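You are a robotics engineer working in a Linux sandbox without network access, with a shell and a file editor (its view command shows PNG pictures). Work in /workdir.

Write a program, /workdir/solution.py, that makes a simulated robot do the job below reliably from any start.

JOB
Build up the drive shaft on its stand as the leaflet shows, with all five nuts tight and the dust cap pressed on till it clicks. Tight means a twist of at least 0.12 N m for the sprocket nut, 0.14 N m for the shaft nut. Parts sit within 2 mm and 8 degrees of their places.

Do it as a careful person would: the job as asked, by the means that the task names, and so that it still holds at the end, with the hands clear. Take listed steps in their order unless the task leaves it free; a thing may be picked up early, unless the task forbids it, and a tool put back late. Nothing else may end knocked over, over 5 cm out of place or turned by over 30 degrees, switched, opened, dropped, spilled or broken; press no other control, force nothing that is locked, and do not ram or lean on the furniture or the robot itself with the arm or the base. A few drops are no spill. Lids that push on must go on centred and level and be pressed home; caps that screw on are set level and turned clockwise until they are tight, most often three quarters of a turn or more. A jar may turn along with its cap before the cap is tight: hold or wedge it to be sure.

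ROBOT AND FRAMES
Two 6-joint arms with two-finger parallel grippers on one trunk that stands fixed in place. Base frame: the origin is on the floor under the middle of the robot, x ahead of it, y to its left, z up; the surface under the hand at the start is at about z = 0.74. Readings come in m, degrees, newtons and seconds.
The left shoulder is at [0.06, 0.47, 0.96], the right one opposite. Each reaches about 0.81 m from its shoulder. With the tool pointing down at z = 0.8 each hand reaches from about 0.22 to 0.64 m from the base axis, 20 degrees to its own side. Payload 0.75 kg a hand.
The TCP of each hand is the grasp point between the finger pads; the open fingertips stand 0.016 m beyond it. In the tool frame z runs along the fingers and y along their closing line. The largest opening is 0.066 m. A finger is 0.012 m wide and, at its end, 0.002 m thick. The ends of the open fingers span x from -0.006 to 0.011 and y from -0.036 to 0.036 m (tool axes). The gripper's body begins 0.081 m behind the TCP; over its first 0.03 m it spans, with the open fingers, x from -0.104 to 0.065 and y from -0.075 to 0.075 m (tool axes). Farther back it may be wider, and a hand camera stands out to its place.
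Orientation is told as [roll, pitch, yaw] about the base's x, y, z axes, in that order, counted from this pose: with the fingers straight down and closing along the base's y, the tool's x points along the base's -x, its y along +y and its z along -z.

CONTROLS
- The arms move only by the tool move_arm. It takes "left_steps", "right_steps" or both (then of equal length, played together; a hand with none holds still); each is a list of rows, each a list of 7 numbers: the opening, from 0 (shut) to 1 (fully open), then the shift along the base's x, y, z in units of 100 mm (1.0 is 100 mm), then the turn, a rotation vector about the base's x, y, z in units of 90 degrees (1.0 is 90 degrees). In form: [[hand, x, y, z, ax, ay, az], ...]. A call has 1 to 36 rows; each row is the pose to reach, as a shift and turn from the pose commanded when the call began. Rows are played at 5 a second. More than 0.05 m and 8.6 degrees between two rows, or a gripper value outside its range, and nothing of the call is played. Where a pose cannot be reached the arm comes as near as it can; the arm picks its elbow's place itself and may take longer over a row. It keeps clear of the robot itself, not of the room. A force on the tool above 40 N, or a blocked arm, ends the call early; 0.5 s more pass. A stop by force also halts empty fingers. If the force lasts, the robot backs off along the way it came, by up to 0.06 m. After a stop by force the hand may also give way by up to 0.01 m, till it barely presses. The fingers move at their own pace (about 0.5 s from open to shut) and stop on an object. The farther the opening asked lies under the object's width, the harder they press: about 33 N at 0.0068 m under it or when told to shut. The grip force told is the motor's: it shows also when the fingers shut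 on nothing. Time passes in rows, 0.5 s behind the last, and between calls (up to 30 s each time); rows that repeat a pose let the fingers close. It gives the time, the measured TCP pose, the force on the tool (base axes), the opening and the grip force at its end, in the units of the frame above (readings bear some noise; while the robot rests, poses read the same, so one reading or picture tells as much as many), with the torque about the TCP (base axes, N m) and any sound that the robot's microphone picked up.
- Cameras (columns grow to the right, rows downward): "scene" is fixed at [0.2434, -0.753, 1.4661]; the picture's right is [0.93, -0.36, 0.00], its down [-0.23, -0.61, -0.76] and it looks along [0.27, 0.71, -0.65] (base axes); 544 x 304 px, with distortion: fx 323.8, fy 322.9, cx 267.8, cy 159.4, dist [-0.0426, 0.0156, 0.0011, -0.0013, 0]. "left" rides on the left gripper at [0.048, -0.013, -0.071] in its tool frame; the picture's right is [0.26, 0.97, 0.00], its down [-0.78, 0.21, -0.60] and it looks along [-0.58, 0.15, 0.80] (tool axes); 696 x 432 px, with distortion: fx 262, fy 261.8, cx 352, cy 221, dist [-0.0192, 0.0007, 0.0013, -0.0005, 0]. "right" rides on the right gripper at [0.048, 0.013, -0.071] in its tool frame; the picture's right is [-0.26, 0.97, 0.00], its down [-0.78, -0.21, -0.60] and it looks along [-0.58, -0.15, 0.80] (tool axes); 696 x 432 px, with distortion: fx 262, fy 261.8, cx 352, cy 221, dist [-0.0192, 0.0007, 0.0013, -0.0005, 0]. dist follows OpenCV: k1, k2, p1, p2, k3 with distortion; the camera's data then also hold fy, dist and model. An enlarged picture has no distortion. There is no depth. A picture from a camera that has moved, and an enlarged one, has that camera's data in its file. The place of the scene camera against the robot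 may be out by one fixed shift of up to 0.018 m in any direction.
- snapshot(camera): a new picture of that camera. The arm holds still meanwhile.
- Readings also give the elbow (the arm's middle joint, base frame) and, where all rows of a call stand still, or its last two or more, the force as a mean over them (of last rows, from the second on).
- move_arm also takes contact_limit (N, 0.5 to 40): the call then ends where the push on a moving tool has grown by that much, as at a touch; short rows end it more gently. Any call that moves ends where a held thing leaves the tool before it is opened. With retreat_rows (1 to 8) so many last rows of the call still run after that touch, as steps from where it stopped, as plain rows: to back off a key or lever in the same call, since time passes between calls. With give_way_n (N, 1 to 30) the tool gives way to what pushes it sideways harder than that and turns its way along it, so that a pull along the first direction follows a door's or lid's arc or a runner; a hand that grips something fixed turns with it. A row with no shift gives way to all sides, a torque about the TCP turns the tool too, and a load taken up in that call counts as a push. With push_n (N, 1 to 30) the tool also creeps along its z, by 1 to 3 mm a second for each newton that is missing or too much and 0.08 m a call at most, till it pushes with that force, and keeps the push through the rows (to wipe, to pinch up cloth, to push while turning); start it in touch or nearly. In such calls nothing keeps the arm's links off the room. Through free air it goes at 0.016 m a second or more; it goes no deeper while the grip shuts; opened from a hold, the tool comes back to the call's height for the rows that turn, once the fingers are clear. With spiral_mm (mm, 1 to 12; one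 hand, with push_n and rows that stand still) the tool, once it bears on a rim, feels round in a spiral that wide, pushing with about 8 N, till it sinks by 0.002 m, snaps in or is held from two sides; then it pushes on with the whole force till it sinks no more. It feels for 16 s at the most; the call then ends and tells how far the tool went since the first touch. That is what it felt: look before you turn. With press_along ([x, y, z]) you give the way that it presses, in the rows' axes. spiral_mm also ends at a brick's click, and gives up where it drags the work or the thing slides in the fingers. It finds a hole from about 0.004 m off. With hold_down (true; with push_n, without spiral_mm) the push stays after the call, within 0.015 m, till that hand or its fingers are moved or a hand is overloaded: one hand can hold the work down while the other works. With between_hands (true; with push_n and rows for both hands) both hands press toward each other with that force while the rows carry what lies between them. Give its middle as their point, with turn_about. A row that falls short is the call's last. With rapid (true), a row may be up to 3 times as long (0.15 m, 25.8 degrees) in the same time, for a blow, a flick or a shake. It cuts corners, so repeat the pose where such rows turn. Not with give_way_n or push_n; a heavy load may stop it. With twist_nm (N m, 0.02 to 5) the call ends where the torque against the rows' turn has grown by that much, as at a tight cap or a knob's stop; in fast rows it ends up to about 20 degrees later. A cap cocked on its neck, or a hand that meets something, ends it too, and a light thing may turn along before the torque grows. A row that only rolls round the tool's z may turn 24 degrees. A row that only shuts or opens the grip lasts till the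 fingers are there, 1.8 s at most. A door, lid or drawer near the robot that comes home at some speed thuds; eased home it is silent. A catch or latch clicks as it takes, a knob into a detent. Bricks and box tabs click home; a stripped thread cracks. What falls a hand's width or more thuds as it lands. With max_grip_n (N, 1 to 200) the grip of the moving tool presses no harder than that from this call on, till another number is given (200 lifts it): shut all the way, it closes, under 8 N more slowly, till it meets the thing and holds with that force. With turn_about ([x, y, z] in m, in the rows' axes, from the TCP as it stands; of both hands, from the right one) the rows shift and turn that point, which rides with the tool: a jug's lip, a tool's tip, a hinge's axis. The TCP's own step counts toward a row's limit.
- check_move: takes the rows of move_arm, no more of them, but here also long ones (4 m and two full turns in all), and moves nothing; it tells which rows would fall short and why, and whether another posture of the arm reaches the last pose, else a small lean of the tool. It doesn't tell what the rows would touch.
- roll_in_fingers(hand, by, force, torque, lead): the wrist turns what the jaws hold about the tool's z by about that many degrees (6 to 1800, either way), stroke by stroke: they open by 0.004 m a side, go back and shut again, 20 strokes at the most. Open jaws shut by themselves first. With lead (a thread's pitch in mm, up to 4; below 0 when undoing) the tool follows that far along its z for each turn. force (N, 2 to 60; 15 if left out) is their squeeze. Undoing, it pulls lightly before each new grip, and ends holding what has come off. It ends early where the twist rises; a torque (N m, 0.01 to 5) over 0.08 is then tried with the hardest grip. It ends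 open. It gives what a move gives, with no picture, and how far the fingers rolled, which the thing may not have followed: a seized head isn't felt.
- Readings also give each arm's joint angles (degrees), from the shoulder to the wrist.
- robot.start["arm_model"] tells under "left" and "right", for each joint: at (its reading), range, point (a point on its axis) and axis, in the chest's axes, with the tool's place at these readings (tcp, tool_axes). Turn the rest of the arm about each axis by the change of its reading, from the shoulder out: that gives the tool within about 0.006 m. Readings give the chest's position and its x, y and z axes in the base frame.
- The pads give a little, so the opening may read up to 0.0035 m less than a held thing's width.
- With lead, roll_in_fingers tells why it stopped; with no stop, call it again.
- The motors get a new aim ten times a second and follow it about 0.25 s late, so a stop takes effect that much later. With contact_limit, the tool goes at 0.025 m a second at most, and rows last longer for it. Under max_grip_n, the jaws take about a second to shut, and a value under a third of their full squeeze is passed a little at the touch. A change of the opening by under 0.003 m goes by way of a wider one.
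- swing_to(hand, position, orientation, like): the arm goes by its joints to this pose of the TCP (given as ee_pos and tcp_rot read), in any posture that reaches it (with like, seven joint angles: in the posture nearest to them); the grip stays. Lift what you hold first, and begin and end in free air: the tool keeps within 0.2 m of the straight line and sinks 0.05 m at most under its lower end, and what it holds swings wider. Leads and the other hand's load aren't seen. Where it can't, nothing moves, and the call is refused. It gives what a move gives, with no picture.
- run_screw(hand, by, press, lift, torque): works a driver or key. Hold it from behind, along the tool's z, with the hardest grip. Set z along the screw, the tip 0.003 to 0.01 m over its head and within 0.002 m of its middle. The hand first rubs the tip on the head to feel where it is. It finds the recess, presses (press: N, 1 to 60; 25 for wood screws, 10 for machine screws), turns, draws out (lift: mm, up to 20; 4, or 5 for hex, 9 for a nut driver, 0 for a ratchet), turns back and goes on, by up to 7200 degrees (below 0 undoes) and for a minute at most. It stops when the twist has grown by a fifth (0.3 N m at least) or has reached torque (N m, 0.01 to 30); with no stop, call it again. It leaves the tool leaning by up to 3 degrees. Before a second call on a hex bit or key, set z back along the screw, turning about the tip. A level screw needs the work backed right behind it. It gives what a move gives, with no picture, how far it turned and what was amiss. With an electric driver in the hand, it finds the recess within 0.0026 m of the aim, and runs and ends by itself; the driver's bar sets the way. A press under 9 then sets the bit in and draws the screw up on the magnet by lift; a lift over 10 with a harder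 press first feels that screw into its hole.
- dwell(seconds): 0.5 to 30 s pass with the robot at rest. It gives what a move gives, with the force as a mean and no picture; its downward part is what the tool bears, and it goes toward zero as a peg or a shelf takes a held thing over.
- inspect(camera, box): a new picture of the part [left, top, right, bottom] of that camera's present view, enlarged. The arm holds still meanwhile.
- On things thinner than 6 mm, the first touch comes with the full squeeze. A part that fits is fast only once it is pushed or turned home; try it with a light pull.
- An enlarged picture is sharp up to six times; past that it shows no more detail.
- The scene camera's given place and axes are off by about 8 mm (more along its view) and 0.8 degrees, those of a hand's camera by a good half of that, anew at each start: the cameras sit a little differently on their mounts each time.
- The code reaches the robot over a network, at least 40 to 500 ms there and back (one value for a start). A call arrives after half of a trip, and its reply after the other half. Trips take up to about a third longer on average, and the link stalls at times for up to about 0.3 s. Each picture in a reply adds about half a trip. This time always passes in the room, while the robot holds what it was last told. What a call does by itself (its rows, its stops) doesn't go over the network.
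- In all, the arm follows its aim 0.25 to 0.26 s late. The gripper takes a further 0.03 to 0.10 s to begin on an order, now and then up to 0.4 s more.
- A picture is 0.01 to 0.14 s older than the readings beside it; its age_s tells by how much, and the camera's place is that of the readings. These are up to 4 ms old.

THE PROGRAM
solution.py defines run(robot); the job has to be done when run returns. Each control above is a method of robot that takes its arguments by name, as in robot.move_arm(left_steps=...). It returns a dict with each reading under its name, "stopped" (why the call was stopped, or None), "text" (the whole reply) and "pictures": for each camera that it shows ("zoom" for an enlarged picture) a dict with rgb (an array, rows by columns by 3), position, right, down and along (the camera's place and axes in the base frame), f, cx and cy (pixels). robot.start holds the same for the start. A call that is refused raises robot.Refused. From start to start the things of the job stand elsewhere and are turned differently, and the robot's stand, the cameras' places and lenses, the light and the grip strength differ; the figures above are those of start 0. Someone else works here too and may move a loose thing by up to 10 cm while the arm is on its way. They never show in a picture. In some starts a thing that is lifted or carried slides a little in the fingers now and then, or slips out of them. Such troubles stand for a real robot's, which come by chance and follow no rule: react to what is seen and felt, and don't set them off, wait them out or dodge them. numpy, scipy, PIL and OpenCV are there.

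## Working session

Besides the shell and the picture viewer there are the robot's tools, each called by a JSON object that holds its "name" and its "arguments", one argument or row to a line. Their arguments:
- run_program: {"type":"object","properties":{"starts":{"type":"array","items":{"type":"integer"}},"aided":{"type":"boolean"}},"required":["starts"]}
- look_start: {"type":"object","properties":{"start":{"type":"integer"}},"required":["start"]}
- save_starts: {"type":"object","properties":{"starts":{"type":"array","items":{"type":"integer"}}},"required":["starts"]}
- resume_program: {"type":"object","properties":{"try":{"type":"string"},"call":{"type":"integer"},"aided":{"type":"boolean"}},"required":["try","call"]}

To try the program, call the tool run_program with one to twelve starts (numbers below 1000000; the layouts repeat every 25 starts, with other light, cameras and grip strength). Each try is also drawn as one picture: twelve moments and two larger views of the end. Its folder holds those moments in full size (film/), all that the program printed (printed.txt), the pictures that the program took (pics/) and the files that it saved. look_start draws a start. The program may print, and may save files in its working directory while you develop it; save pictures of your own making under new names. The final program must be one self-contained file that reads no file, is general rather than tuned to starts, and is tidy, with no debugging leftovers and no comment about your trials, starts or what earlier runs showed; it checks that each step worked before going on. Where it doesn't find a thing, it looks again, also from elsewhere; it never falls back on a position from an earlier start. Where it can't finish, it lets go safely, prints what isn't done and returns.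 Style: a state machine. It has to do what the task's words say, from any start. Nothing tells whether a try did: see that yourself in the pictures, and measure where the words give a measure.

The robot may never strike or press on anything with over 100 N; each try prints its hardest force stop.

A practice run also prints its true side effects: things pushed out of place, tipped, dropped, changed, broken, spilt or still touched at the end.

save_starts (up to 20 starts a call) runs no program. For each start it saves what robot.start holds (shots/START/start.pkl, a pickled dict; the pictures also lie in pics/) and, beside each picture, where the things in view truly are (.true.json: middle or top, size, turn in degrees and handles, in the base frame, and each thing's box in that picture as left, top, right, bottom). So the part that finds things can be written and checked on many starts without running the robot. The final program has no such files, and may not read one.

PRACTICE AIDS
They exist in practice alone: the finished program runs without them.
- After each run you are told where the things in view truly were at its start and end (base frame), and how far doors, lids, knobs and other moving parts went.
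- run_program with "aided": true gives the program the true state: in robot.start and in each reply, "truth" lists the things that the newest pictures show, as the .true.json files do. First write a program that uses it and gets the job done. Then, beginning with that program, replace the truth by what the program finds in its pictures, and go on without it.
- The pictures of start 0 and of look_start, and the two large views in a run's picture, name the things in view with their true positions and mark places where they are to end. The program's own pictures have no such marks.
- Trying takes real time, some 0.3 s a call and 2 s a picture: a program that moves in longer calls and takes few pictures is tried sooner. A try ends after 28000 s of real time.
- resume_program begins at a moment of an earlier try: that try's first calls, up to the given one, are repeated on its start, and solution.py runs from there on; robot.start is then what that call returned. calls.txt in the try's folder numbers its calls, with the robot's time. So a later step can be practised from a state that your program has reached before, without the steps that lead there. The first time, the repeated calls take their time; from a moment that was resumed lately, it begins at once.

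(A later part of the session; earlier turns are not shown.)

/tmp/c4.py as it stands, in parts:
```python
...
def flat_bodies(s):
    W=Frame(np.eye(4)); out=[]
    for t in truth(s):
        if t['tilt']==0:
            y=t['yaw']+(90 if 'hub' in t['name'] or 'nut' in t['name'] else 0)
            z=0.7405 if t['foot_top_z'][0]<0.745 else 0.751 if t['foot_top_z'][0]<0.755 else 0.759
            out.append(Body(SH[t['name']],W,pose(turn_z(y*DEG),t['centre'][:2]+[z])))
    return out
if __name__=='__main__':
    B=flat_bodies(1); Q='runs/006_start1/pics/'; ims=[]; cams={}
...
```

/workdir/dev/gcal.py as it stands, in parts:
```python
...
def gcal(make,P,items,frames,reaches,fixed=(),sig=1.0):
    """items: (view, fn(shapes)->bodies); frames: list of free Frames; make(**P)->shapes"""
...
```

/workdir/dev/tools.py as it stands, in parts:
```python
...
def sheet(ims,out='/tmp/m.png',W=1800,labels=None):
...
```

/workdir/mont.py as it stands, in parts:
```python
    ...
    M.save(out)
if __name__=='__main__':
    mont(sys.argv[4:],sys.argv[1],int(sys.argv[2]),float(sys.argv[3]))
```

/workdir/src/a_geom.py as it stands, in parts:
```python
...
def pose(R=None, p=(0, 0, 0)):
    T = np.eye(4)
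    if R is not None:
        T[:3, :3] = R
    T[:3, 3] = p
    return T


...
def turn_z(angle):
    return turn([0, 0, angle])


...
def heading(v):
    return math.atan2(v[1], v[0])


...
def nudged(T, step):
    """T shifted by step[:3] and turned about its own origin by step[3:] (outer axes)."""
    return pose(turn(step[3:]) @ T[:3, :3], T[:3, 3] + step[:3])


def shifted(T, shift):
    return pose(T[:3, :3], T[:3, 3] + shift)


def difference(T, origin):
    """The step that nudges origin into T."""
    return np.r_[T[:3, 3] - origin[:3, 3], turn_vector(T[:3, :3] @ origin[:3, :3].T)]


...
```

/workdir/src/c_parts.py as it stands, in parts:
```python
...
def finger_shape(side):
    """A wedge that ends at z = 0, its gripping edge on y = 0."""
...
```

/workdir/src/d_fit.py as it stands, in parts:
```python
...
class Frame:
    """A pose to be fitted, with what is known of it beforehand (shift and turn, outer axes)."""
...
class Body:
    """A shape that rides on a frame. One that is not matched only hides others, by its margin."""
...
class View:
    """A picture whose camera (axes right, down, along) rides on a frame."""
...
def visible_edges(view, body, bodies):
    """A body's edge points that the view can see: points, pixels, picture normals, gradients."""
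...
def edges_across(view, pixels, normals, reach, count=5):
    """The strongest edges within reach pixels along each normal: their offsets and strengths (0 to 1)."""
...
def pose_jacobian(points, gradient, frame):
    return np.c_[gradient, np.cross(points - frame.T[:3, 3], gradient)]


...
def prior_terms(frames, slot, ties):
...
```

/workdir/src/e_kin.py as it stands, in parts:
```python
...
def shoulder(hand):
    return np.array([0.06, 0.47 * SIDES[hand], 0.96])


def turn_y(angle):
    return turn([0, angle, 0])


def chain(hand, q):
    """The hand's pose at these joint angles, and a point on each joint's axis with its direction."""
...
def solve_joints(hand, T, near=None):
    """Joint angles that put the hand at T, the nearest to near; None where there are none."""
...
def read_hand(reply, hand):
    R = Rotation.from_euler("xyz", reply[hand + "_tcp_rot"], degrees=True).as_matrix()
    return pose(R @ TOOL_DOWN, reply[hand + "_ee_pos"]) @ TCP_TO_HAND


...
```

```bash
cd /workdir; cat > /tmp/b1.py <<'E'
exec(open('/workdir/dev/gcal.py').read())
exec(open('/tmp/c4.py').read().split("if __name__")[0].split('\n',1)[1])
FS={k:finger_shape(k) for k in (-1,1)}
for s in (1,3,6):
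  L=[l for l in pickle.load(open(f'/workdir/runs/008_start{s}/log.pkl','rb')) if l[0]!='fingers']; R=pickle.load(open(f'/tmp/reg{s}.pkl','rb'))
  B=flat_bodies(s)
  for b in B: b.frame=Frame(b.T,.0005,.001,.02,.0003); b.offset=np.eye(4)
  I={}
  for h in ('left','right'):
    I[h]=[(View(l[3],Frame(r[3]@r[7],.01,.03)),r) for l,r in zip(L,R) if r[1]==h and r[0]!='step' and r[4]>.29 and np.sqrt(r[5][0,0]+r[5][1,1]+r[5][2,2])<.0015]
  V=I['left']+I['right']; frames=[v.frame for v,r in V]+[b.frame for b in B]; slot={id(f):slice(6*k,6*k+6) for k,f in enumerate(frames)}; n=6*len(frames); X=np.zeros(8)
  for reach in (.002,.002,.001,.001,.001):
    rows=[]
    for v,r in V:
        BB=B+[Body(FS[k],v.frame,inv(r[7])@pose(None,[0,k*.033,0]),False,.001) for k in (-1,1)]; o=n+4*(r[1]=='right')
        for b in B:
            pts,px,nr,gr=visible_edges(v,b,BB)
            if not len(pts): continue
            J=np.zeros((len(pts),n+8)); J[:,slot[id(b.frame)]]=pose_jacobian(pts,gr,b.frame); J[:,slot[id(v.frame)]]=-pose_jacobian(pts,gr,v.frame)
            d=px-v.centre; J[:,o]=(d*nr).sum(1)/100; J[:,o+1:o+3]=nr; J[:,o+3]=(d*nr).sum(1)*((d/v.f)**2).sum(1)/100
            rows.append((J,*edges_across(v,px,nr,2.5),np.tile([2.5,.6],(len(pts),1))))
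    J,pl,st,w=(np.vstack(c) for c in zip(*rows)); pr,pu=prior_terms(frames,slot,()); prior=np.eye(n+8)/25; prior[:n,:n]=pr; pull=np.r_[pu,-X/25]; step=np.zeros(n+8)
    for share in np.geomspace(.45,.16,7):
        width=np.maximum(w[:,:1]*share,w[:,1:]); m=st*np.exp(-.5*((pl-(J@step)[:,None])/width)**2); m/=(m.sum(1,keepdims=True)+.12)*(2*width)**2
        H=prior+J.T@(J*m.sum(1,keepdims=True)); step=np.linalg.solve(H,pull+J.T@(m*pl).sum(1))
    for f in frames: f.T=nudged(f.T,step[slot[id(f)]])
    X+=step[n:]
    for v,r in V:
        x=step[n+4*(r[1]=='right'):][:4]; v.f=v.f*(1+x[0]/100); v.centre=v.centre+x[1:3]; v.dist=v.dist+[x[3]/100,0,0,0,0]
  print(s,X,np.sqrt(np.diag(np.linalg.inv(H)))[n:], [l[3]['dist'] for l in L[:1]],L[0][3]['cx'],L[0][3]['cy'])
E
python3 /tmp/b1.py
```

```text
1 [ 0.576 -0.909  0.569 -0.057  1.299 -0.279  2.597  0.071] [0.16  0.129 0.391 0.043 0.242 0.251 0.645 0.087] [array([-0.019,  0.001,  0.001, -0.001,  0.   ])] 352.0 221.0
3 [ 0.013 -0.532 -0.546 -0.042  0.318 -0.199  0.768 -0.008] [0.181 0.145 0.463 0.063 0.159 0.167 0.395 0.05 ] [array([-0.019,  0.001,  0.001, -0.001,  0.   ])] 352.0 221.0
6 [ 0.501 -0.81   0.542  0.063  0.495  0.126 -0.01   0.024] [0.179 0.155 0.443 0.058 0.144 0.122 0.343 0.041] [array([-0.019,  0.001,  0.001, -0.001,  0.   ])] 352.0 221.0
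```

```bash
cd /workdir
cat > dev/mk.sh <<'E'
#!/bin/sh
# dev/mk.sh [extra files]: concatenate production modules and extras into solution.py
cd /workdir; if [ $# -gt 0 ]; then cat src/[a-y]_*.py "$@" > solution.py; else cat src/[a-z]_*.py > solution.py; fi; python3 -m py_compile solution.py
E
chmod +x dev/mk.sh
cat > dev/x1.py <<'E'
import pickle
def trot(az,tilt): return turn_z(az*DEG)@turn_y(-tilt*DEG)@TOOL_DOWN
def run(robot):
    log=[]; r=robot.start
    for h in ('left','right'):
        sg=SIDES[h]; cmd=read_hand(r,h)
        def send(Ts,tag,**kw):
            nonlocal cmd,r
            c=cmd@inv(TCP_TO_HAND); rows=[]
            for T in Ts:
                d=difference(T@inv(TCP_TO_HAND),c); rows.append([1.0]+list(d[:3]*10)+list(d[3:]/(math.pi/2)))
            r=robot.move_arm(**{h+'_steps':rows},**kw); cmd=Ts[-1]
            log.append((tag,h,cmd,{k:v for k,v in r.items() if k!='pictures'}))
        def line(T,n): d=difference(T,cmd); return [nudged(cmd,d*(k+1)/n) for k in range(n)]
        def wait(s):
            nonlocal r
            r=robot.dwell(seconds=s); log.append(('dwell',h,cmd,{k:v for k,v in r.items() if k!='pictures'}))
        for P in ([.55,.12*sg,0.99],[.42,.33*sg,.86]):
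            T=pose(trot(heading(np.array(P)-shoulder(h))/DEG,40),P); send(line(T,14),'go'); wait(1); wait(2); wait(5)
            q=solve_joints(h,T)
            for d in [.15]*8+[-.15]*14+[.15]*12+[-.5,-.5,-.5,-.5,.5,.5,.5,.5]:
                q=q+d*DEG; send([chain(h,q)[0]]*2,'stair')
            wait(1); wait(3); wait(10)
        send(line(pose(trot(0,10),[.36,.4*sg,1.03]),14),'go')
    print(log[-1][3]['text']); print(log[-3][3]['text'])
    pickle.dump(log,open('log.pkl','wb'))
E
dev/mk.sh dev/x1.py
```

```text
(no output)
```

{"name": "run_program", "arguments": {
  "starts": [1,6]
}}

```text
start 1: the program ran to its end; ended at 318 s after 198 calls; force stops 0; side effects: none; picture: runs/009_start1/film.png
truly, at the start (base frame, m): ball bearing middle [0.644, 0.163, 0.752], turned 20.0 degrees; short spacer middle [0.638, 0.247, 0.752], turned -53.0 degrees; red disc hub middle [0.545, 0.261, 0.762], turned -66.0 degrees; brake disc middle [0.584, 0.44, 0.758], turned 42.0 degrees; clamp plate middle [0.282, 0.149, 0.754], turned -166.0 degrees; long spacer middle [0.319, 0.237, 0.762], turned 161.0 degrees; ball bearing middle [0.338, 0.345, 0.757], turned -149.0 degrees; short spacer middle [0.446, 0.25, 0.757], turned 123.0 degrees; blue sprocket hub middle [0.607, -0.052, 0.762], turned 102.0 degrees; chain sprocket middle [0.591, -0.239, 0.758], turned 54.0 degrees; shaft washer middle [0.34, -0.059, 0.76], turned -99.0 degrees; sprocket nut middle [0.641, 0.06, 0.752], turned 99.0 degrees; sprocket nut middle [0.379, 0.11, 0.763], turned -96.0 degrees; sprocket nut middle [0.447, -0.129, 0.763], turned -73.0 degrees; sprocket nut middle [0.389, 0.012, 0.763], turned 102.0 degrees; shaft nut middle [0.283, -0.149, 0.751], turned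 35.0 degrees
truly, at the end (base frame, m): ball bearing middle [0.644, 0.163, 0.752], turned 20.0 degrees; short spacer middle [0.638, 0.247, 0.752], turned -53.0 degrees; red disc hub middle [0.545, 0.261, 0.762], turned -66.0 degrees; brake disc middle [0.584, 0.44, 0.758], turned 42.0 degrees; clamp plate middle [0.282, 0.149, 0.754], turned -166.0 degrees; long spacer middle [0.319, 0.237, 0.762], turned 161.0 degrees; ball bearing middle [0.338, 0.345, 0.757], turned -149.0 degrees; short spacer middle [0.446, 0.25, 0.757], turned 123.0 degrees; blue sprocket hub middle [0.607, -0.052, 0.762], turned 102.0 degrees; chain sprocket middle [0.591, -0.239, 0.758], turned 54.0 degrees; shaft washer middle [0.34, -0.059, 0.76], turned -99.0 degrees; sprocket nut middle [0.641, 0.06, 0.752], turned 99.0 degrees; sprocket nut middle [0.379, 0.11, 0.763], turned -96.0 degrees; sprocket nut middle [0.447, -0.129, 0.763], turned -73.0 degrees; sprocket nut middle [0.389, 0.012, 0.763], turned 102.0 degrees; shaft nut middle [0.283, -0.149, 0.751], turned 35.0 degrees
time_s: 317.4
left_ee_pos: [0.3621, 0.3941, 1.0525]
left_tcp_rot: [-0.1, -9.9, -0.3]
left_ft_force: [-0.2, -0.3, -0.4]
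left_wrist_torque: [-0.03, 0.0, -0.01]
left_finger_gap: 0.0659
left_grasp_force: 0.0
left_joint angles: [15.7, -15.2, 0.0, 108.2, -2.6, 77.5, 15.7]
left_elbow: [0.0405, 0.4749, 1.2671]
right_ee_pos: [0.3584, -0.3974, 1.0528]
right_tcp_rot: [0.4, -8.9, 0.7]
right_ft_force: [-2.9, 0.4, -3.4]
right_wrist_torque: [0.0, -0.21, 0.06]
right_finger_gap: 0.0659
right_grasp_force: 0.1
right_joint angles: [14.9, -15.5, 0.0, 108.3, -1.9, 78.5, 14.3]
right_elbow: [0.0398, -0.4758, 1.2636]
right joints allow a turn about the tool's z of: [160.0, -190.0]
chest position: [0.0001, -0.0001, 0.9601]
chest axes: [[1.0, 0.0, 0.0], [0.0, 1.0, 0.0], [0.0, 0.0, 1.0]]
time_s: 303.0
left_ee_pos: [0.362, 0.3941, 1.0525]
left_tcp_rot: [-0.1, -9.9, -0.3]
left_ft_force: [0.3, -0.1, 0.2]
left_mean force: [0.04, 0.01, -0.17]
left_wrist_torque: [-0.01, -0.02, 0.0]
left_finger_gap: 0.0659
left_grasp_force: 0.0
left_joint angles: [15.7, -15.2, 0.0, 108.2, -2.6, 77.5, 15.7]
left_elbow: [0.0405, 0.4749, 1.2671]
right_ee_pos: [0.4008, -0.3328, 0.873]
right_tcp_rot: [1.9, -37.1, 20.1]
right_ft_force: [1.3, -0.7, 0.5]
right_mean force: [0.82, -0.55, 1.12]
right_wrist_torque: [0.02, -0.13, -0.08]
right_finger_gap: 0.0659
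right_grasp_force: 0.0
right_joint angles: [21.3, -1.3, 0.0, 141.0, 20.9, 3.4, -20.0]
right_elbow: [0.1091, -0.4526, 1.263]
chest position: [0.0001, -0.0001, 0.9601]
chest axes: [[1.0, 0.0, 0.0], [0.0, 1.0, 0.0], [0.0, 0.0, 1.0]]

start 6: the program ran to its end; ended at 369 s after 198 calls; force stops 0; side effects: none; picture: runs/009_start6/film.png
truly, at the start (base frame, m): ball bearing middle [0.372, 0.174, 0.757], turned -96.0 degrees; short spacer middle [0.31, 0.296, 0.757], turned -169.0 degrees; red disc hub middle [0.645, 0.099, 0.759], turned 119.0 degrees; brake disc middle [0.566, 0.321, 0.758], turned 178.0 degrees; clamp plate middle [0.335, -0.083, 0.757], turned -60.0 degrees; long spacer middle [0.268, 0.133, 0.751], turned 127.0 degrees; ball bearing middle [0.376, 0.349, 0.757], turned -86.0 degrees; short spacer middle [0.281, 0.181, 0.752], turned 96.0 degrees; blue sprocket hub middle [0.557, -0.175, 0.762], turned 119.0 degrees; chain sprocket middle [0.543, -0.345, 0.758], turned 8.0 degrees; shaft washer middle [0.34, -0.159, 0.76], turned -99.0 degrees; sprocket nut middle [0.366, -0.312, 0.763], turned -115.0 degrees; sprocket nut middle [0.464, -0.151, 0.763], turned -172.0 degrees; sprocket nut middle [0.393, -0.389, 0.752], turned -50.0 degrees; sprocket nut middle [0.312, -0.307, 0.763], turned -174.0 degrees; shaft nut middle [0.299, -0.003, 0.756], turned -98.0 degrees
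truly, at the end (base frame, m): ball bearing middle [0.372, 0.174, 0.757], turned -96.0 degrees; short spacer middle [0.31, 0.296, 0.757], turned -169.0 degrees; red disc hub middle [0.645, 0.099, 0.759], turned 119.0 degrees; brake disc middle [0.566, 0.321, 0.758], turned 178.0 degrees; clamp plate middle [0.335, -0.083, 0.757], turned -60.0 degrees; long spacer middle [0.268, 0.133, 0.751], turned 127.0 degrees; ball bearing middle [0.376, 0.349, 0.757], turned -86.0 degrees; short spacer middle [0.281, 0.181, 0.752], turned 96.0 degrees; blue sprocket hub middle [0.557, -0.175, 0.762], turned 119.0 degrees; chain sprocket middle [0.543, -0.345, 0.758], turned 8.0 degrees; shaft washer middle [0.34, -0.159, 0.76], turned -99.0 degrees; sprocket nut middle [0.366, -0.312, 0.763], turned -115.0 degrees; sprocket nut middle [0.464, -0.151, 0.763], turned -172.0 degrees; sprocket nut middle [0.393, -0.389, 0.752], turned -50.0 degrees; sprocket nut middle [0.312, -0.307, 0.763], turned -174.0 degrees; shaft nut middle [0.299, -0.003, 0.756], turned -98.0 degrees
time_s: 369.0
left_ee_pos: [0.3614, 0.3995, 1.0509]
left_tcp_rot: [-0.5, -9.6, 0.4]
left_ft_force: [-0.2, -0.8, 0.0]
left_wrist_torque: [-0.01, 0.0, -0.01]
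left_finger_gap: 0.0656
left_grasp_force: 0.1
left_joint angles: [14.4, -15.5, 0.0, 108.8, -2.0, 77.3, 15.0]
left_elbow: [0.0381, 0.477, 1.2644]
right_ee_pos: [0.355, -0.4017, 1.0498]
right_tcp_rot: [0.6, -9.9, 0.2]
right_ft_force: [-4.1, -0.8, -3.1]
right_wrist_torque: [-0.04, -0.16, 0.04]
right_finger_gap: 0.0659
right_grasp_force: 0.2
right_joint angles: [14.2, -17.0, 0.0, 110.3, -1.9, 76.9, 14.2]
right_elbow: [0.0291, -0.4791, 1.2643]
right joints allow a turn about the tool's z of: [160.0, -190.0]
chest position: [0.0002, 0.0001, 0.9601]
chest axes: [[1.0, 0.0, 0.0], [0.0, 1.0, 0.0], [0.0, 0.0, 1.0]]
time_s: 354.0
left_ee_pos: [0.3614, 0.3995, 1.0509]
left_tcp_rot: [-0.5, -9.6, 0.4]
left_ft_force: [-0.1, 0.4, 0.7]
left_mean force: [0.04, -0.06, 0.07]
left_wrist_torque: [0.01, 0.0, 0.0]
left_finger_gap: 0.0656
left_grasp_force: 0.0
left_joint angles: [14.4, -15.5, 0.0, 108.8, -2.0, 77.3, 15.0]
left_elbow: [0.0381, 0.477, 1.2644]
right_ee_pos: [0.3959, -0.3329, 0.8696]
right_tcp_rot: [2.1, -37.7, 20.0]
right_ft_force: [0.4, -1.8, 0.4]
right_mean force: [0.54, -0.56, 0.56]
right_wrist_torque: [-0.02, -0.05, -0.04]
right_finger_gap: 0.0659
right_grasp_force: 0.0
right_joint angles: [21.6, -1.3, 0.0, 142.5, 43.6, 1.5, -42.3]
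right_elbow: [0.1078, -0.4516, 1.2619]
chest position: [0.0002, 0.0001, 0.9601]
chest axes: [[1.0, 0.0, 0.0], [0.0, 1.0, 0.0], [0.0, 0.0, 1.0]]
```

```bash
cd /workdir; cat > /tmp/b2.py <<'E'
exec(open('/workdir/dev/gcal.py').read())
np.set_printoptions(precision=2)
def tau(r,h,q):
    T,P,A=chain(h,q); p=(T@inv(TCP_TO_HAND))[:3,3]
    J=np.vstack([np.cross(A,p-P).T,A.T]); return -J.T@np.r_[r.get(h+'_mean force',r[h+'_ft_force']),r[h+'_wrist_torque']]
L=pickle.load(open('/workdir/runs/009_start1/log.pkl','rb'))
q0=None
for tag,h,cmd,r in L[:49]:
    qc=solve_joints(h,cmd); q=solve_joints(h,read_hand(r,h),qc)
    if q0 is None: q0=qc; print(q0/DEG)
    print(tag,r['time_s'],((qc-q0)/DEG)[0].round(2),'e',(qc-q)/DEG,'tau',tau(r,h,q))
E
python3 /tmp/b2.py
```

```text
[-35.54  22.51  78.13  -0.    39.36   0.  ]
go 3.5 0.0 e [-0.03  0.28 -1.06  0.72 -0.23 -0.62] tau [ 0.31 -0.61 -2.07 -0.01 -1.33 -0.05]
dwell 5.2 0.0 e [-0.05  0.22 -0.95  0.8  -0.17 -0.62] tau [ 0.18 -0.09 -1.75 -0.05 -1.24 -0.06]
dwell 7.9 0.0 e [-0.07  0.2  -0.91  0.82 -0.1  -0.66] tau [ 0.17 -0.07 -1.53  0.01 -1.08 -0.01]
dwell 13.6 0.0 e [-0.06  0.11 -0.74  0.81 -0.07 -0.64] tau [ 0.2   0.03 -1.17 -0.02 -0.86 -0.05]
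stair 14.7 0.15 e [ 0.03  0.2  -0.54  0.63  0.29 -0.59] tau [-0.17  1.5   0.63 -0.08 -0.03 -0.03]
stair 15.8 0.3 e [-0.16  0.22 -0.39  1.54  0.36 -1.37] tau [ 0.34  1.51  1.23  0.02  0.42 -0.05]
stair 17.0 0.45 e [-0.14  0.15 -0.38  1.36  0.17 -1.23] tau [ 0.02  0.16 -0.75  0.05 -0.47  0.04]
stair 18.1 0.6 e [-0.14  0.27 -0.33  1.31  0.26 -1.28] tau [-0.24  1.39  1.07  0.03  0.31  0.08]
stair 19.4 0.75 e [-0.01  0.17 -0.26  1.12  0.15 -1.13] tau [ 0.06  0.34 -0.17  0.08 -0.11  0.04]
stair 20.5 0.9 e [-0.2   0.32 -0.76  1.46  0.56 -1.57] tau [ 0.2   0.62 -0.17 -0.08 -0.17 -0.09]
stair 21.7 1.05 e [-0.09  0.29 -0.58  1.41  0.56 -1.38] tau [-0.29  0.62 -0.1   0.01 -0.14  0.06]
stair 22.8 1.2 e [-0.26  0.11 -0.4   1.8   0.21 -1.7 ] tau [ 0.   -0.31 -1.31 -0.   -0.7   0.01]
stair 23.9 1.05 e [-0.4  -0.03 -0.58  1.66  0.27 -1.83] tau [ 0.09  1.06  0.98 -0.06  0.25 -0.05]
stair 25.0 0.9 e [-0.5  -0.21 -0.63  1.43 -0.04 -1.73] tau [-0.34 -0.79 -2.14 -0.08 -1.19 -0.01]
stair 26.2 0.75 e [-0.48 -0.32 -0.76  1.35 -0.06 -1.71] tau [-0.13 -0.9  -1.47  0.04 -0.77  0.05]
stair 27.3 0.6 e [-0.41 -0.5  -0.6   1.11 -0.1  -1.28] tau [ 0.22 -0.44 -0.52  0.09 -0.26  0.04]
stair 28.4 0.45 e [-0.45 -0.61 -0.76  1.09  0.12 -1.37] tau [-0.32 -0.55 -0.74 -0.04 -0.45  0.  ]
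stair 29.5 0.3 e [-0.34 -0.81 -0.72  0.89  0.02 -1.03] tau [ 0.16 -0.71 -0.33  0.05 -0.1   0.01]
stair 30.7 0.15 e [-0.34 -0.89 -0.87  0.72  0.   -0.89] tau [ 0.04 -1.42 -1.33  0.01 -0.48 -0.01]
stair 31.8 0.0 e [-0.5  -1.04 -0.89  1.34  0.22 -1.48] tau [-0.15 -1.22 -0.44  0.   -0.07  0.03]
stair 32.9 -0.15 e [-0.39 -1.17 -0.95  1.22  0.07 -1.3 ] tau [-0.02 -2.34 -1.46 -0.02 -0.43 -0.01]
stair 34.0 -0.3 e [-0.41 -1.3  -0.53  1.06 -0.17 -1.17] tau [ 0.26 -2.11 -1.5  -0.   -0.38 -0.05]
stair 35.2 -0.45 e [-0.34 -1.44 -0.57  0.8  -0.34 -0.92] tau [-0.32 -1.79 -1.03 -0.06 -0.17  0.02]
stair 36.3 -0.6 e [-0.36 -1.45 -0.69  0.8  -0.06 -0.94] tau [-0.27 -1.81 -0.94 -0.06 -0.18  0.01]
stair 37.4 -0.75 e [-0.38 -1.34 -0.88  1.11  0.18 -1.21] tau [-0.08 -1.11  0.06  0.02  0.29  0.02]
stair 38.5 -0.9 e [-0.37 -1.48 -0.71  0.89  0.01 -1.04] tau [-0.17 -1.43 -0.18 -0.1   0.24 -0.05]
stair 39.7 -0.75 e [-0.25 -1.31 -0.5   1.3   0.18 -1.04] tau [ 0.33 -0.93  0.17  0.02  0.42 -0.01]
stair 40.8 -0.6 e [-0.07 -1.13 -0.34  1.13  0.3  -0.77] tau [ 0.2  -0.27  1.2   0.12  0.9   0.06]
stair 41.9 -0.45 e [-0.09 -0.91 -0.25  1.35  0.32 -0.95] tau [ 0.21 -0.34  1.21  0.1   1.    0.04]
stair 43.0 -0.3 e [ 0.02 -0.74 -0.52  1.37  0.47 -0.95] tau [-0.12 -0.16  0.84  0.09  0.64  0.1 ]
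stair 44.2 -0.15 e [-0.08 -0.58 -0.41  1.5   0.13 -1.12] tau [ 0.4  -0.54 -0.45  0.14 -0.07  0.04]
stair 45.3 0.0 e [-0.1  -0.47 -0.23  1.7  -0.02 -1.28] tau [0.04 0.03 0.03 0.09 0.1  0.06]
stair 46.4 0.15 e [-0.12 -0.28 -0.11  1.74  0.13 -1.33] tau [0.43 0.37 0.7  0.16 0.45 0.05]
stair 47.5 0.3 e [-0.11 -0.16  0.05  1.65  0.   -1.18] tau [-0.25  0.83  1.01 -0.    0.53  0.04]
stair 48.7 0.45 e [-0.19 -0.   -0.24  1.78  0.27 -1.51] tau [0.26 0.91 0.94 0.09 0.46 0.03]
stair 49.8 0.6 e [-0.19  0.09 -0.45  1.63  0.25 -1.42] tau [0.   1.31 1.3  0.07 0.43 0.05]
stair 50.9 0.75 e [-0.17  0.26 -0.45  1.56  0.35 -1.43] tau [ 0.39  0.75  0.24  0.11 -0.04  0.03]
stair 52.0 0.9 e [-0.13  0.17 -0.44  1.43  0.08 -1.41] tau [ 0.14  0.91 -0.29  0.08 -0.35  0.02]
stair 53.2 0.4 e [-0.59 -0.38 -0.81  1.47 -0.12 -1.97] tau [ 0.03 -0.97 -1.83 -0.06 -1.   -0.07]
stair 54.3 -0.1 e [-0.44 -0.83 -0.96  1.51  0.08 -1.74] tau [-0.25 -1.17 -0.92 -0.12 -0.41 -0.03]
stair 55.4 -0.6 e [-0.45 -1.31 -0.86  1.3   0.07 -1.71] tau [-0.4  -1.27 -0.7  -0.17 -0.23 -0.08]
stair 56.6 -1.1 e [-0.4  -1.55 -0.79  1.04  0.06 -1.54] tau [ 0.06 -1.83 -0.61 -0.02 -0.01 -0.02]
stair 57.7 -0.6 e [-0.1  -0.98 -0.29  1.53  0.18 -1.25] tau [-0.23 -0.26  1.2   0.01  0.88  0.02]
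stair 58.8 -0.1 e [-0.09 -0.44 -0.42  1.51  0.55 -1.24] tau [-0.21  0.41  1.11  0.03  0.65  0.05]
stair 59.9 0.4 e [-0.07  0.06 -0.05  1.24  0.29 -1.28] tau [0.02 1.09 0.74 0.05 0.32 0.02]
stair 61.1 0.9 e [-0.16  0.14  0.01  1.77  0.15 -1.53] tau [0.04 1.41 1.08 0.05 0.42 0.03]
dwell 62.8 0.9 e [-0.17  0.16 -0.07  1.77  0.12 -1.54] tau [0.06 1.2  0.83 0.05 0.3  0.02]
dwell 66.5 0.9 e [-0.19  0.1  -0.17  1.78  0.07 -1.56] tau [-0.02  0.92  0.58  0.05  0.21  0.05]
dwell 77.2 0.9 e [-0.2  -0.08 -0.25  1.77  0.03 -1.57] tau [-0.01  0.73  0.4   0.    0.1   0.02]
```

```bash
cd /workdir; python3 -c "import matplotlib; print(matplotlib.__version__)"; cat > /tmp/b3.py <<'E'
exec(open('/workdir/dev/gcal.py').read())
def plot(series,w=430,h=200,title=''):
    im=np.full((h,w,3),255,np.uint8); A=np.concatenate([np.asarray(s) for s in series]); lo,hi=A.min()-1e-6,A.max()+1e-6
    for s,c in zip(series,[(0,0,0),(220,0,0),(0,0,220),(0,150,0),(200,120,0)]):
        P=np.c_[np.linspace(5,w-5,len(s)),h-5-(np.array(s)-lo)/(hi-lo)*(h-25)].astype(np.int32); cv2.polylines(im,[P],False,c,1,cv2.LINE_AA)
        for p in P: cv2.circle(im,tuple(int(x) for x in p),2,c,-1)
    cv2.putText(im,f'{title} {lo:.2f}..{hi:.2f}',(3,13),0,.45,(0,0,0),1,cv2.LINE_AA); im[-1]=0; im[:,-1]=0; return im
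if __name__=='__main__':
  ims=[]
  for s,k in ((1,0),(1,49),(6,0),(6,99)):
    L=pickle.load(open(f'/workdir/runs/009_start{s}/log.pkl','rb'))[k:k+49]; h=L[0][1]
    QC=np.array([solve_joints(h,l[2]) for l in L]); Q=np.array([solve_joints(h,read_hand(l[3],h),qc) for l,qc in zip(L,QC)])
    for j in (0,1,2): ims.append(plot([(QC[:,j]-QC[0,j])/DEG,(Q[:,j]-QC[0,j])/DEG],title=f's{s} j{j+1}'))
    F=np.array([l[3].get(h+'_mean force',l[3][h+'_ft_force']) for l in L])@turn_z(QC[0,0]); ims.append(plot(list(F.T),title='F rad,tan,z'))
  sheet(ims,W=1730)
E
python3 /tmp/b3.py; cp /tmp/b3.py dev/plot.py; head -12 runs/009_start1/calls.txt | cut -c1-250
```

```text
1 3.5 s move_arm
2 5.2 s dwell
3 7.9 s dwell
4 13.6 s dwell
5 14.7 s move_arm
6 15.8 s move_arm
7 17.0 s move_arm
8 18.1 s move_arm
9 19.4 s move_arm
10 20.5 s move_arm
11 21.7 s move_arm
12 22.8 s move_armTraceback (most recent call last):
  File "<string>", line 1, in <module>
    import matplotlib; print(matplotlib.__version__)
    ^^^^^^^^^^^^^^^^^
ModuleNotFoundError: No module named 'matplotlib'
```

View /tmp/m.png

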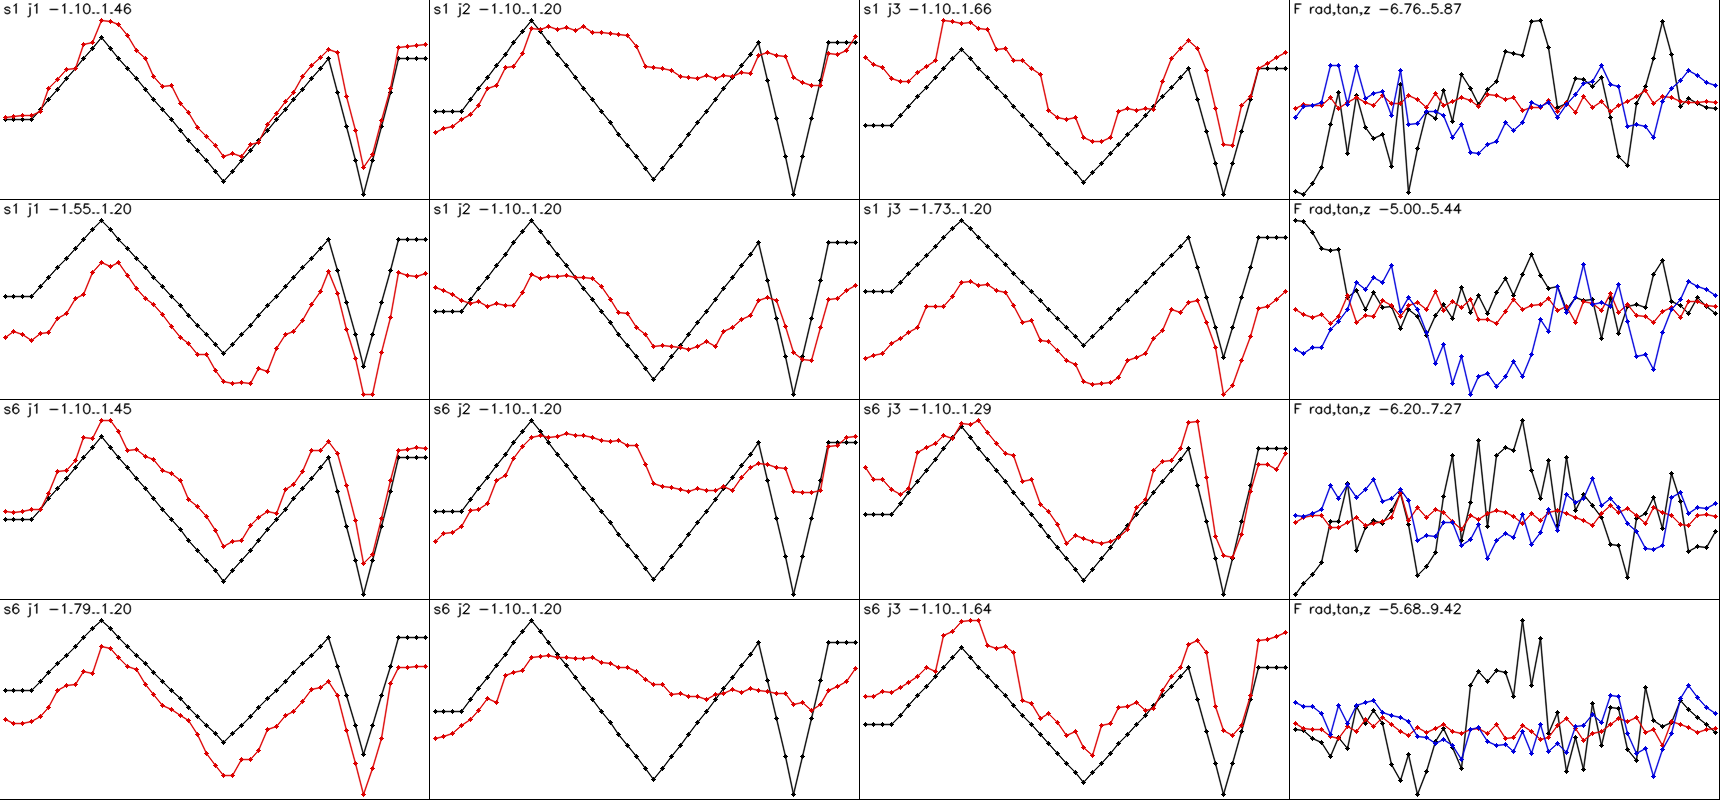

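```bash
cd /workdir; python3 - <<'E'
s=open('dev/x1.py').read()
a=s.index("        for P in ("); b=s.index("    pickle.dump")
s=s[:a].replace("for h in ('left','right')","for h in ('left',)")+'''        P=[.55,.12*sg,0.99]
        T=pose(trot(heading(np.array(P)-shoulder(h))/DEG,40),P); send(line(T,14),'go'); q=solve_joints(h,T); C=lambda d:chain(h,q+np.array(d)*DEG)[0]
        for i in range(10): send([T],'zero1')
        for i in range(10): send([T]*4,'zero4')
        for i in range(10): send([shifted(T,[0,0,2e-5*(i%2)])],'tiny')
        for i in range(10): send([C([2,0,0,0,0,0]),C([1,0,0,0,0,0]),T],'outback')
        for i in range(10): send([C([2,0,0,0,0,0]),C([1,0,0,0,0,0]),T,T,T,T],'outback4')
        for rep,tag in ((1,'dith1'),(2,'dith2')):
          for i in range(10):
            rows=[C(np.array([1,2,2*(-1)**(i//2),1,1,1])*(-1)**i)]*2
            for k,a in enumerate(np.linspace(1.2,.4,8)*(1.6 if rep==1 else 1)): rows+=[C(np.array([.1,.8,.45,.2,.2,.1])*a*(-1)**(k+i+1))]*rep
            send(rows+[T,T],tag)
        for i in range(10):
            sgn=(-1)**i; send([C(np.array([1,2,2,1,1,1])*sgn*a) for a in (1,1,.6,.3,.1,0,0)],'slow')
        for i in range(10):
            send([shifted(T,[0,0,.01])]*2,'up'); send([T],'contact',contact_limit=30)
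'''+s[b:]
open('dev/x2.py','w').write(s)
E
dev/mk.sh dev/x2.py
cat > /tmp/b4.py <<'E'
exec(open('/workdir/dev/gcal.py').read())
np.set_printoptions(precision=2)
L=pickle.load(open(sorted(glob.glob('/workdir/runs/*/log.pkl'))[-1],'rb')); t=0
for tag,h,cmd,r in L:
    qc=solve_joints(h,cmd); T=read_hand(r,h); q=solve_joints(h,T,qc); Z=turn_z(qc[0])
    if tag!='up': print(tag,round(r['time_s']-t,1),'q-c',(q-qc)/DEG,'p',(T[:3,3]-cmd[:3,3])@Z*1e3,'F',np.array(r.get(h+'_mean force',r[h+'_ft_force']))@Z,r['stopped'] or '')
    t=r['time_s']
E
```

```text
(no output)
```

{"name": "run_program", "arguments": {
  "starts": [1]
}}

```text
start 1: the program crashed; ended at 70 s after 52 calls; force stops 0; side effects: none; picture: runs/010_start1/film.png
truly, at the start (base frame, m): ball bearing middle [0.644, 0.163, 0.752], turned 20.0 degrees; short spacer middle [0.638, 0.247, 0.752], turned -53.0 degrees; red disc hub middle [0.545, 0.261, 0.762], turned -66.0 degrees; brake disc middle [0.584, 0.44, 0.758], turned 42.0 degrees; clamp plate middle [0.282, 0.149, 0.754], turned -166.0 degrees; long spacer middle [0.319, 0.237, 0.762], turned 161.0 degrees; ball bearing middle [0.338, 0.345, 0.757], turned -149.0 degrees; short spacer middle [0.446, 0.25, 0.757], turned 123.0 degrees; blue sprocket hub middle [0.607, -0.052, 0.762], turned 102.0 degrees; chain sprocket middle [0.591, -0.239, 0.758], turned 54.0 degrees; shaft washer middle [0.34, -0.059, 0.76], turned -99.0 degrees; sprocket nut middle [0.641, 0.06, 0.752], turned 99.0 degrees; sprocket nut middle [0.379, 0.11, 0.763], turned -96.0 degrees; sprocket nut middle [0.447, -0.129, 0.763], turned -73.0 degrees; sprocket nut middle [0.389, 0.012, 0.763], turned 102.0 degrees; shaft nut middle [0.283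, -0.149, 0.751], turned 35.0 degrees
truly, at the end (base frame, m): ball bearing middle [0.644, 0.163, 0.752], turned 20.0 degrees; short spacer middle [0.638, 0.247, 0.752], turned -53.0 degrees; red disc hub middle [0.545, 0.261, 0.762], turned -66.0 degrees; brake disc middle [0.584, 0.44, 0.758], turned 42.0 degrees; clamp plate middle [0.282, 0.149, 0.754], turned -166.0 degrees; long spacer middle [0.319, 0.237, 0.762], turned 161.0 degrees; ball bearing middle [0.338, 0.345, 0.757], turned -149.0 degrees; short spacer middle [0.446, 0.25, 0.757], turned 123.0 degrees; blue sprocket hub middle [0.607, -0.052, 0.762], turned 102.0 degrees; chain sprocket middle [0.591, -0.239, 0.758], turned 54.0 degrees; shaft washer middle [0.34, -0.059, 0.76], turned -99.0 degrees; sprocket nut middle [0.641, 0.06, 0.752], turned 99.0 degrees; sprocket nut middle [0.379, 0.11, 0.763], turned -96.0 degrees; sprocket nut middle [0.447, -0.129, 0.763], turned -73.0 degrees; sprocket nut middle [0.389, 0.012, 0.763], turned 102.0 degrees; shaft nut middle [0.283, -0.149, 0.751], turned 35.0 degrees
Traceback (most recent call last):
  File "solution.py", line 708, in run
    send(rows+[T,T],tag)
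    ~~~~^^^^^^^^^^^^^^^^
  File "solution.py", line 691, in send
    r=robot.move_arm(**{h+'_steps':rows},**kw); cmd=Ts[-1]
Refused: row 3 steps farther than a row can; nothing moved
```

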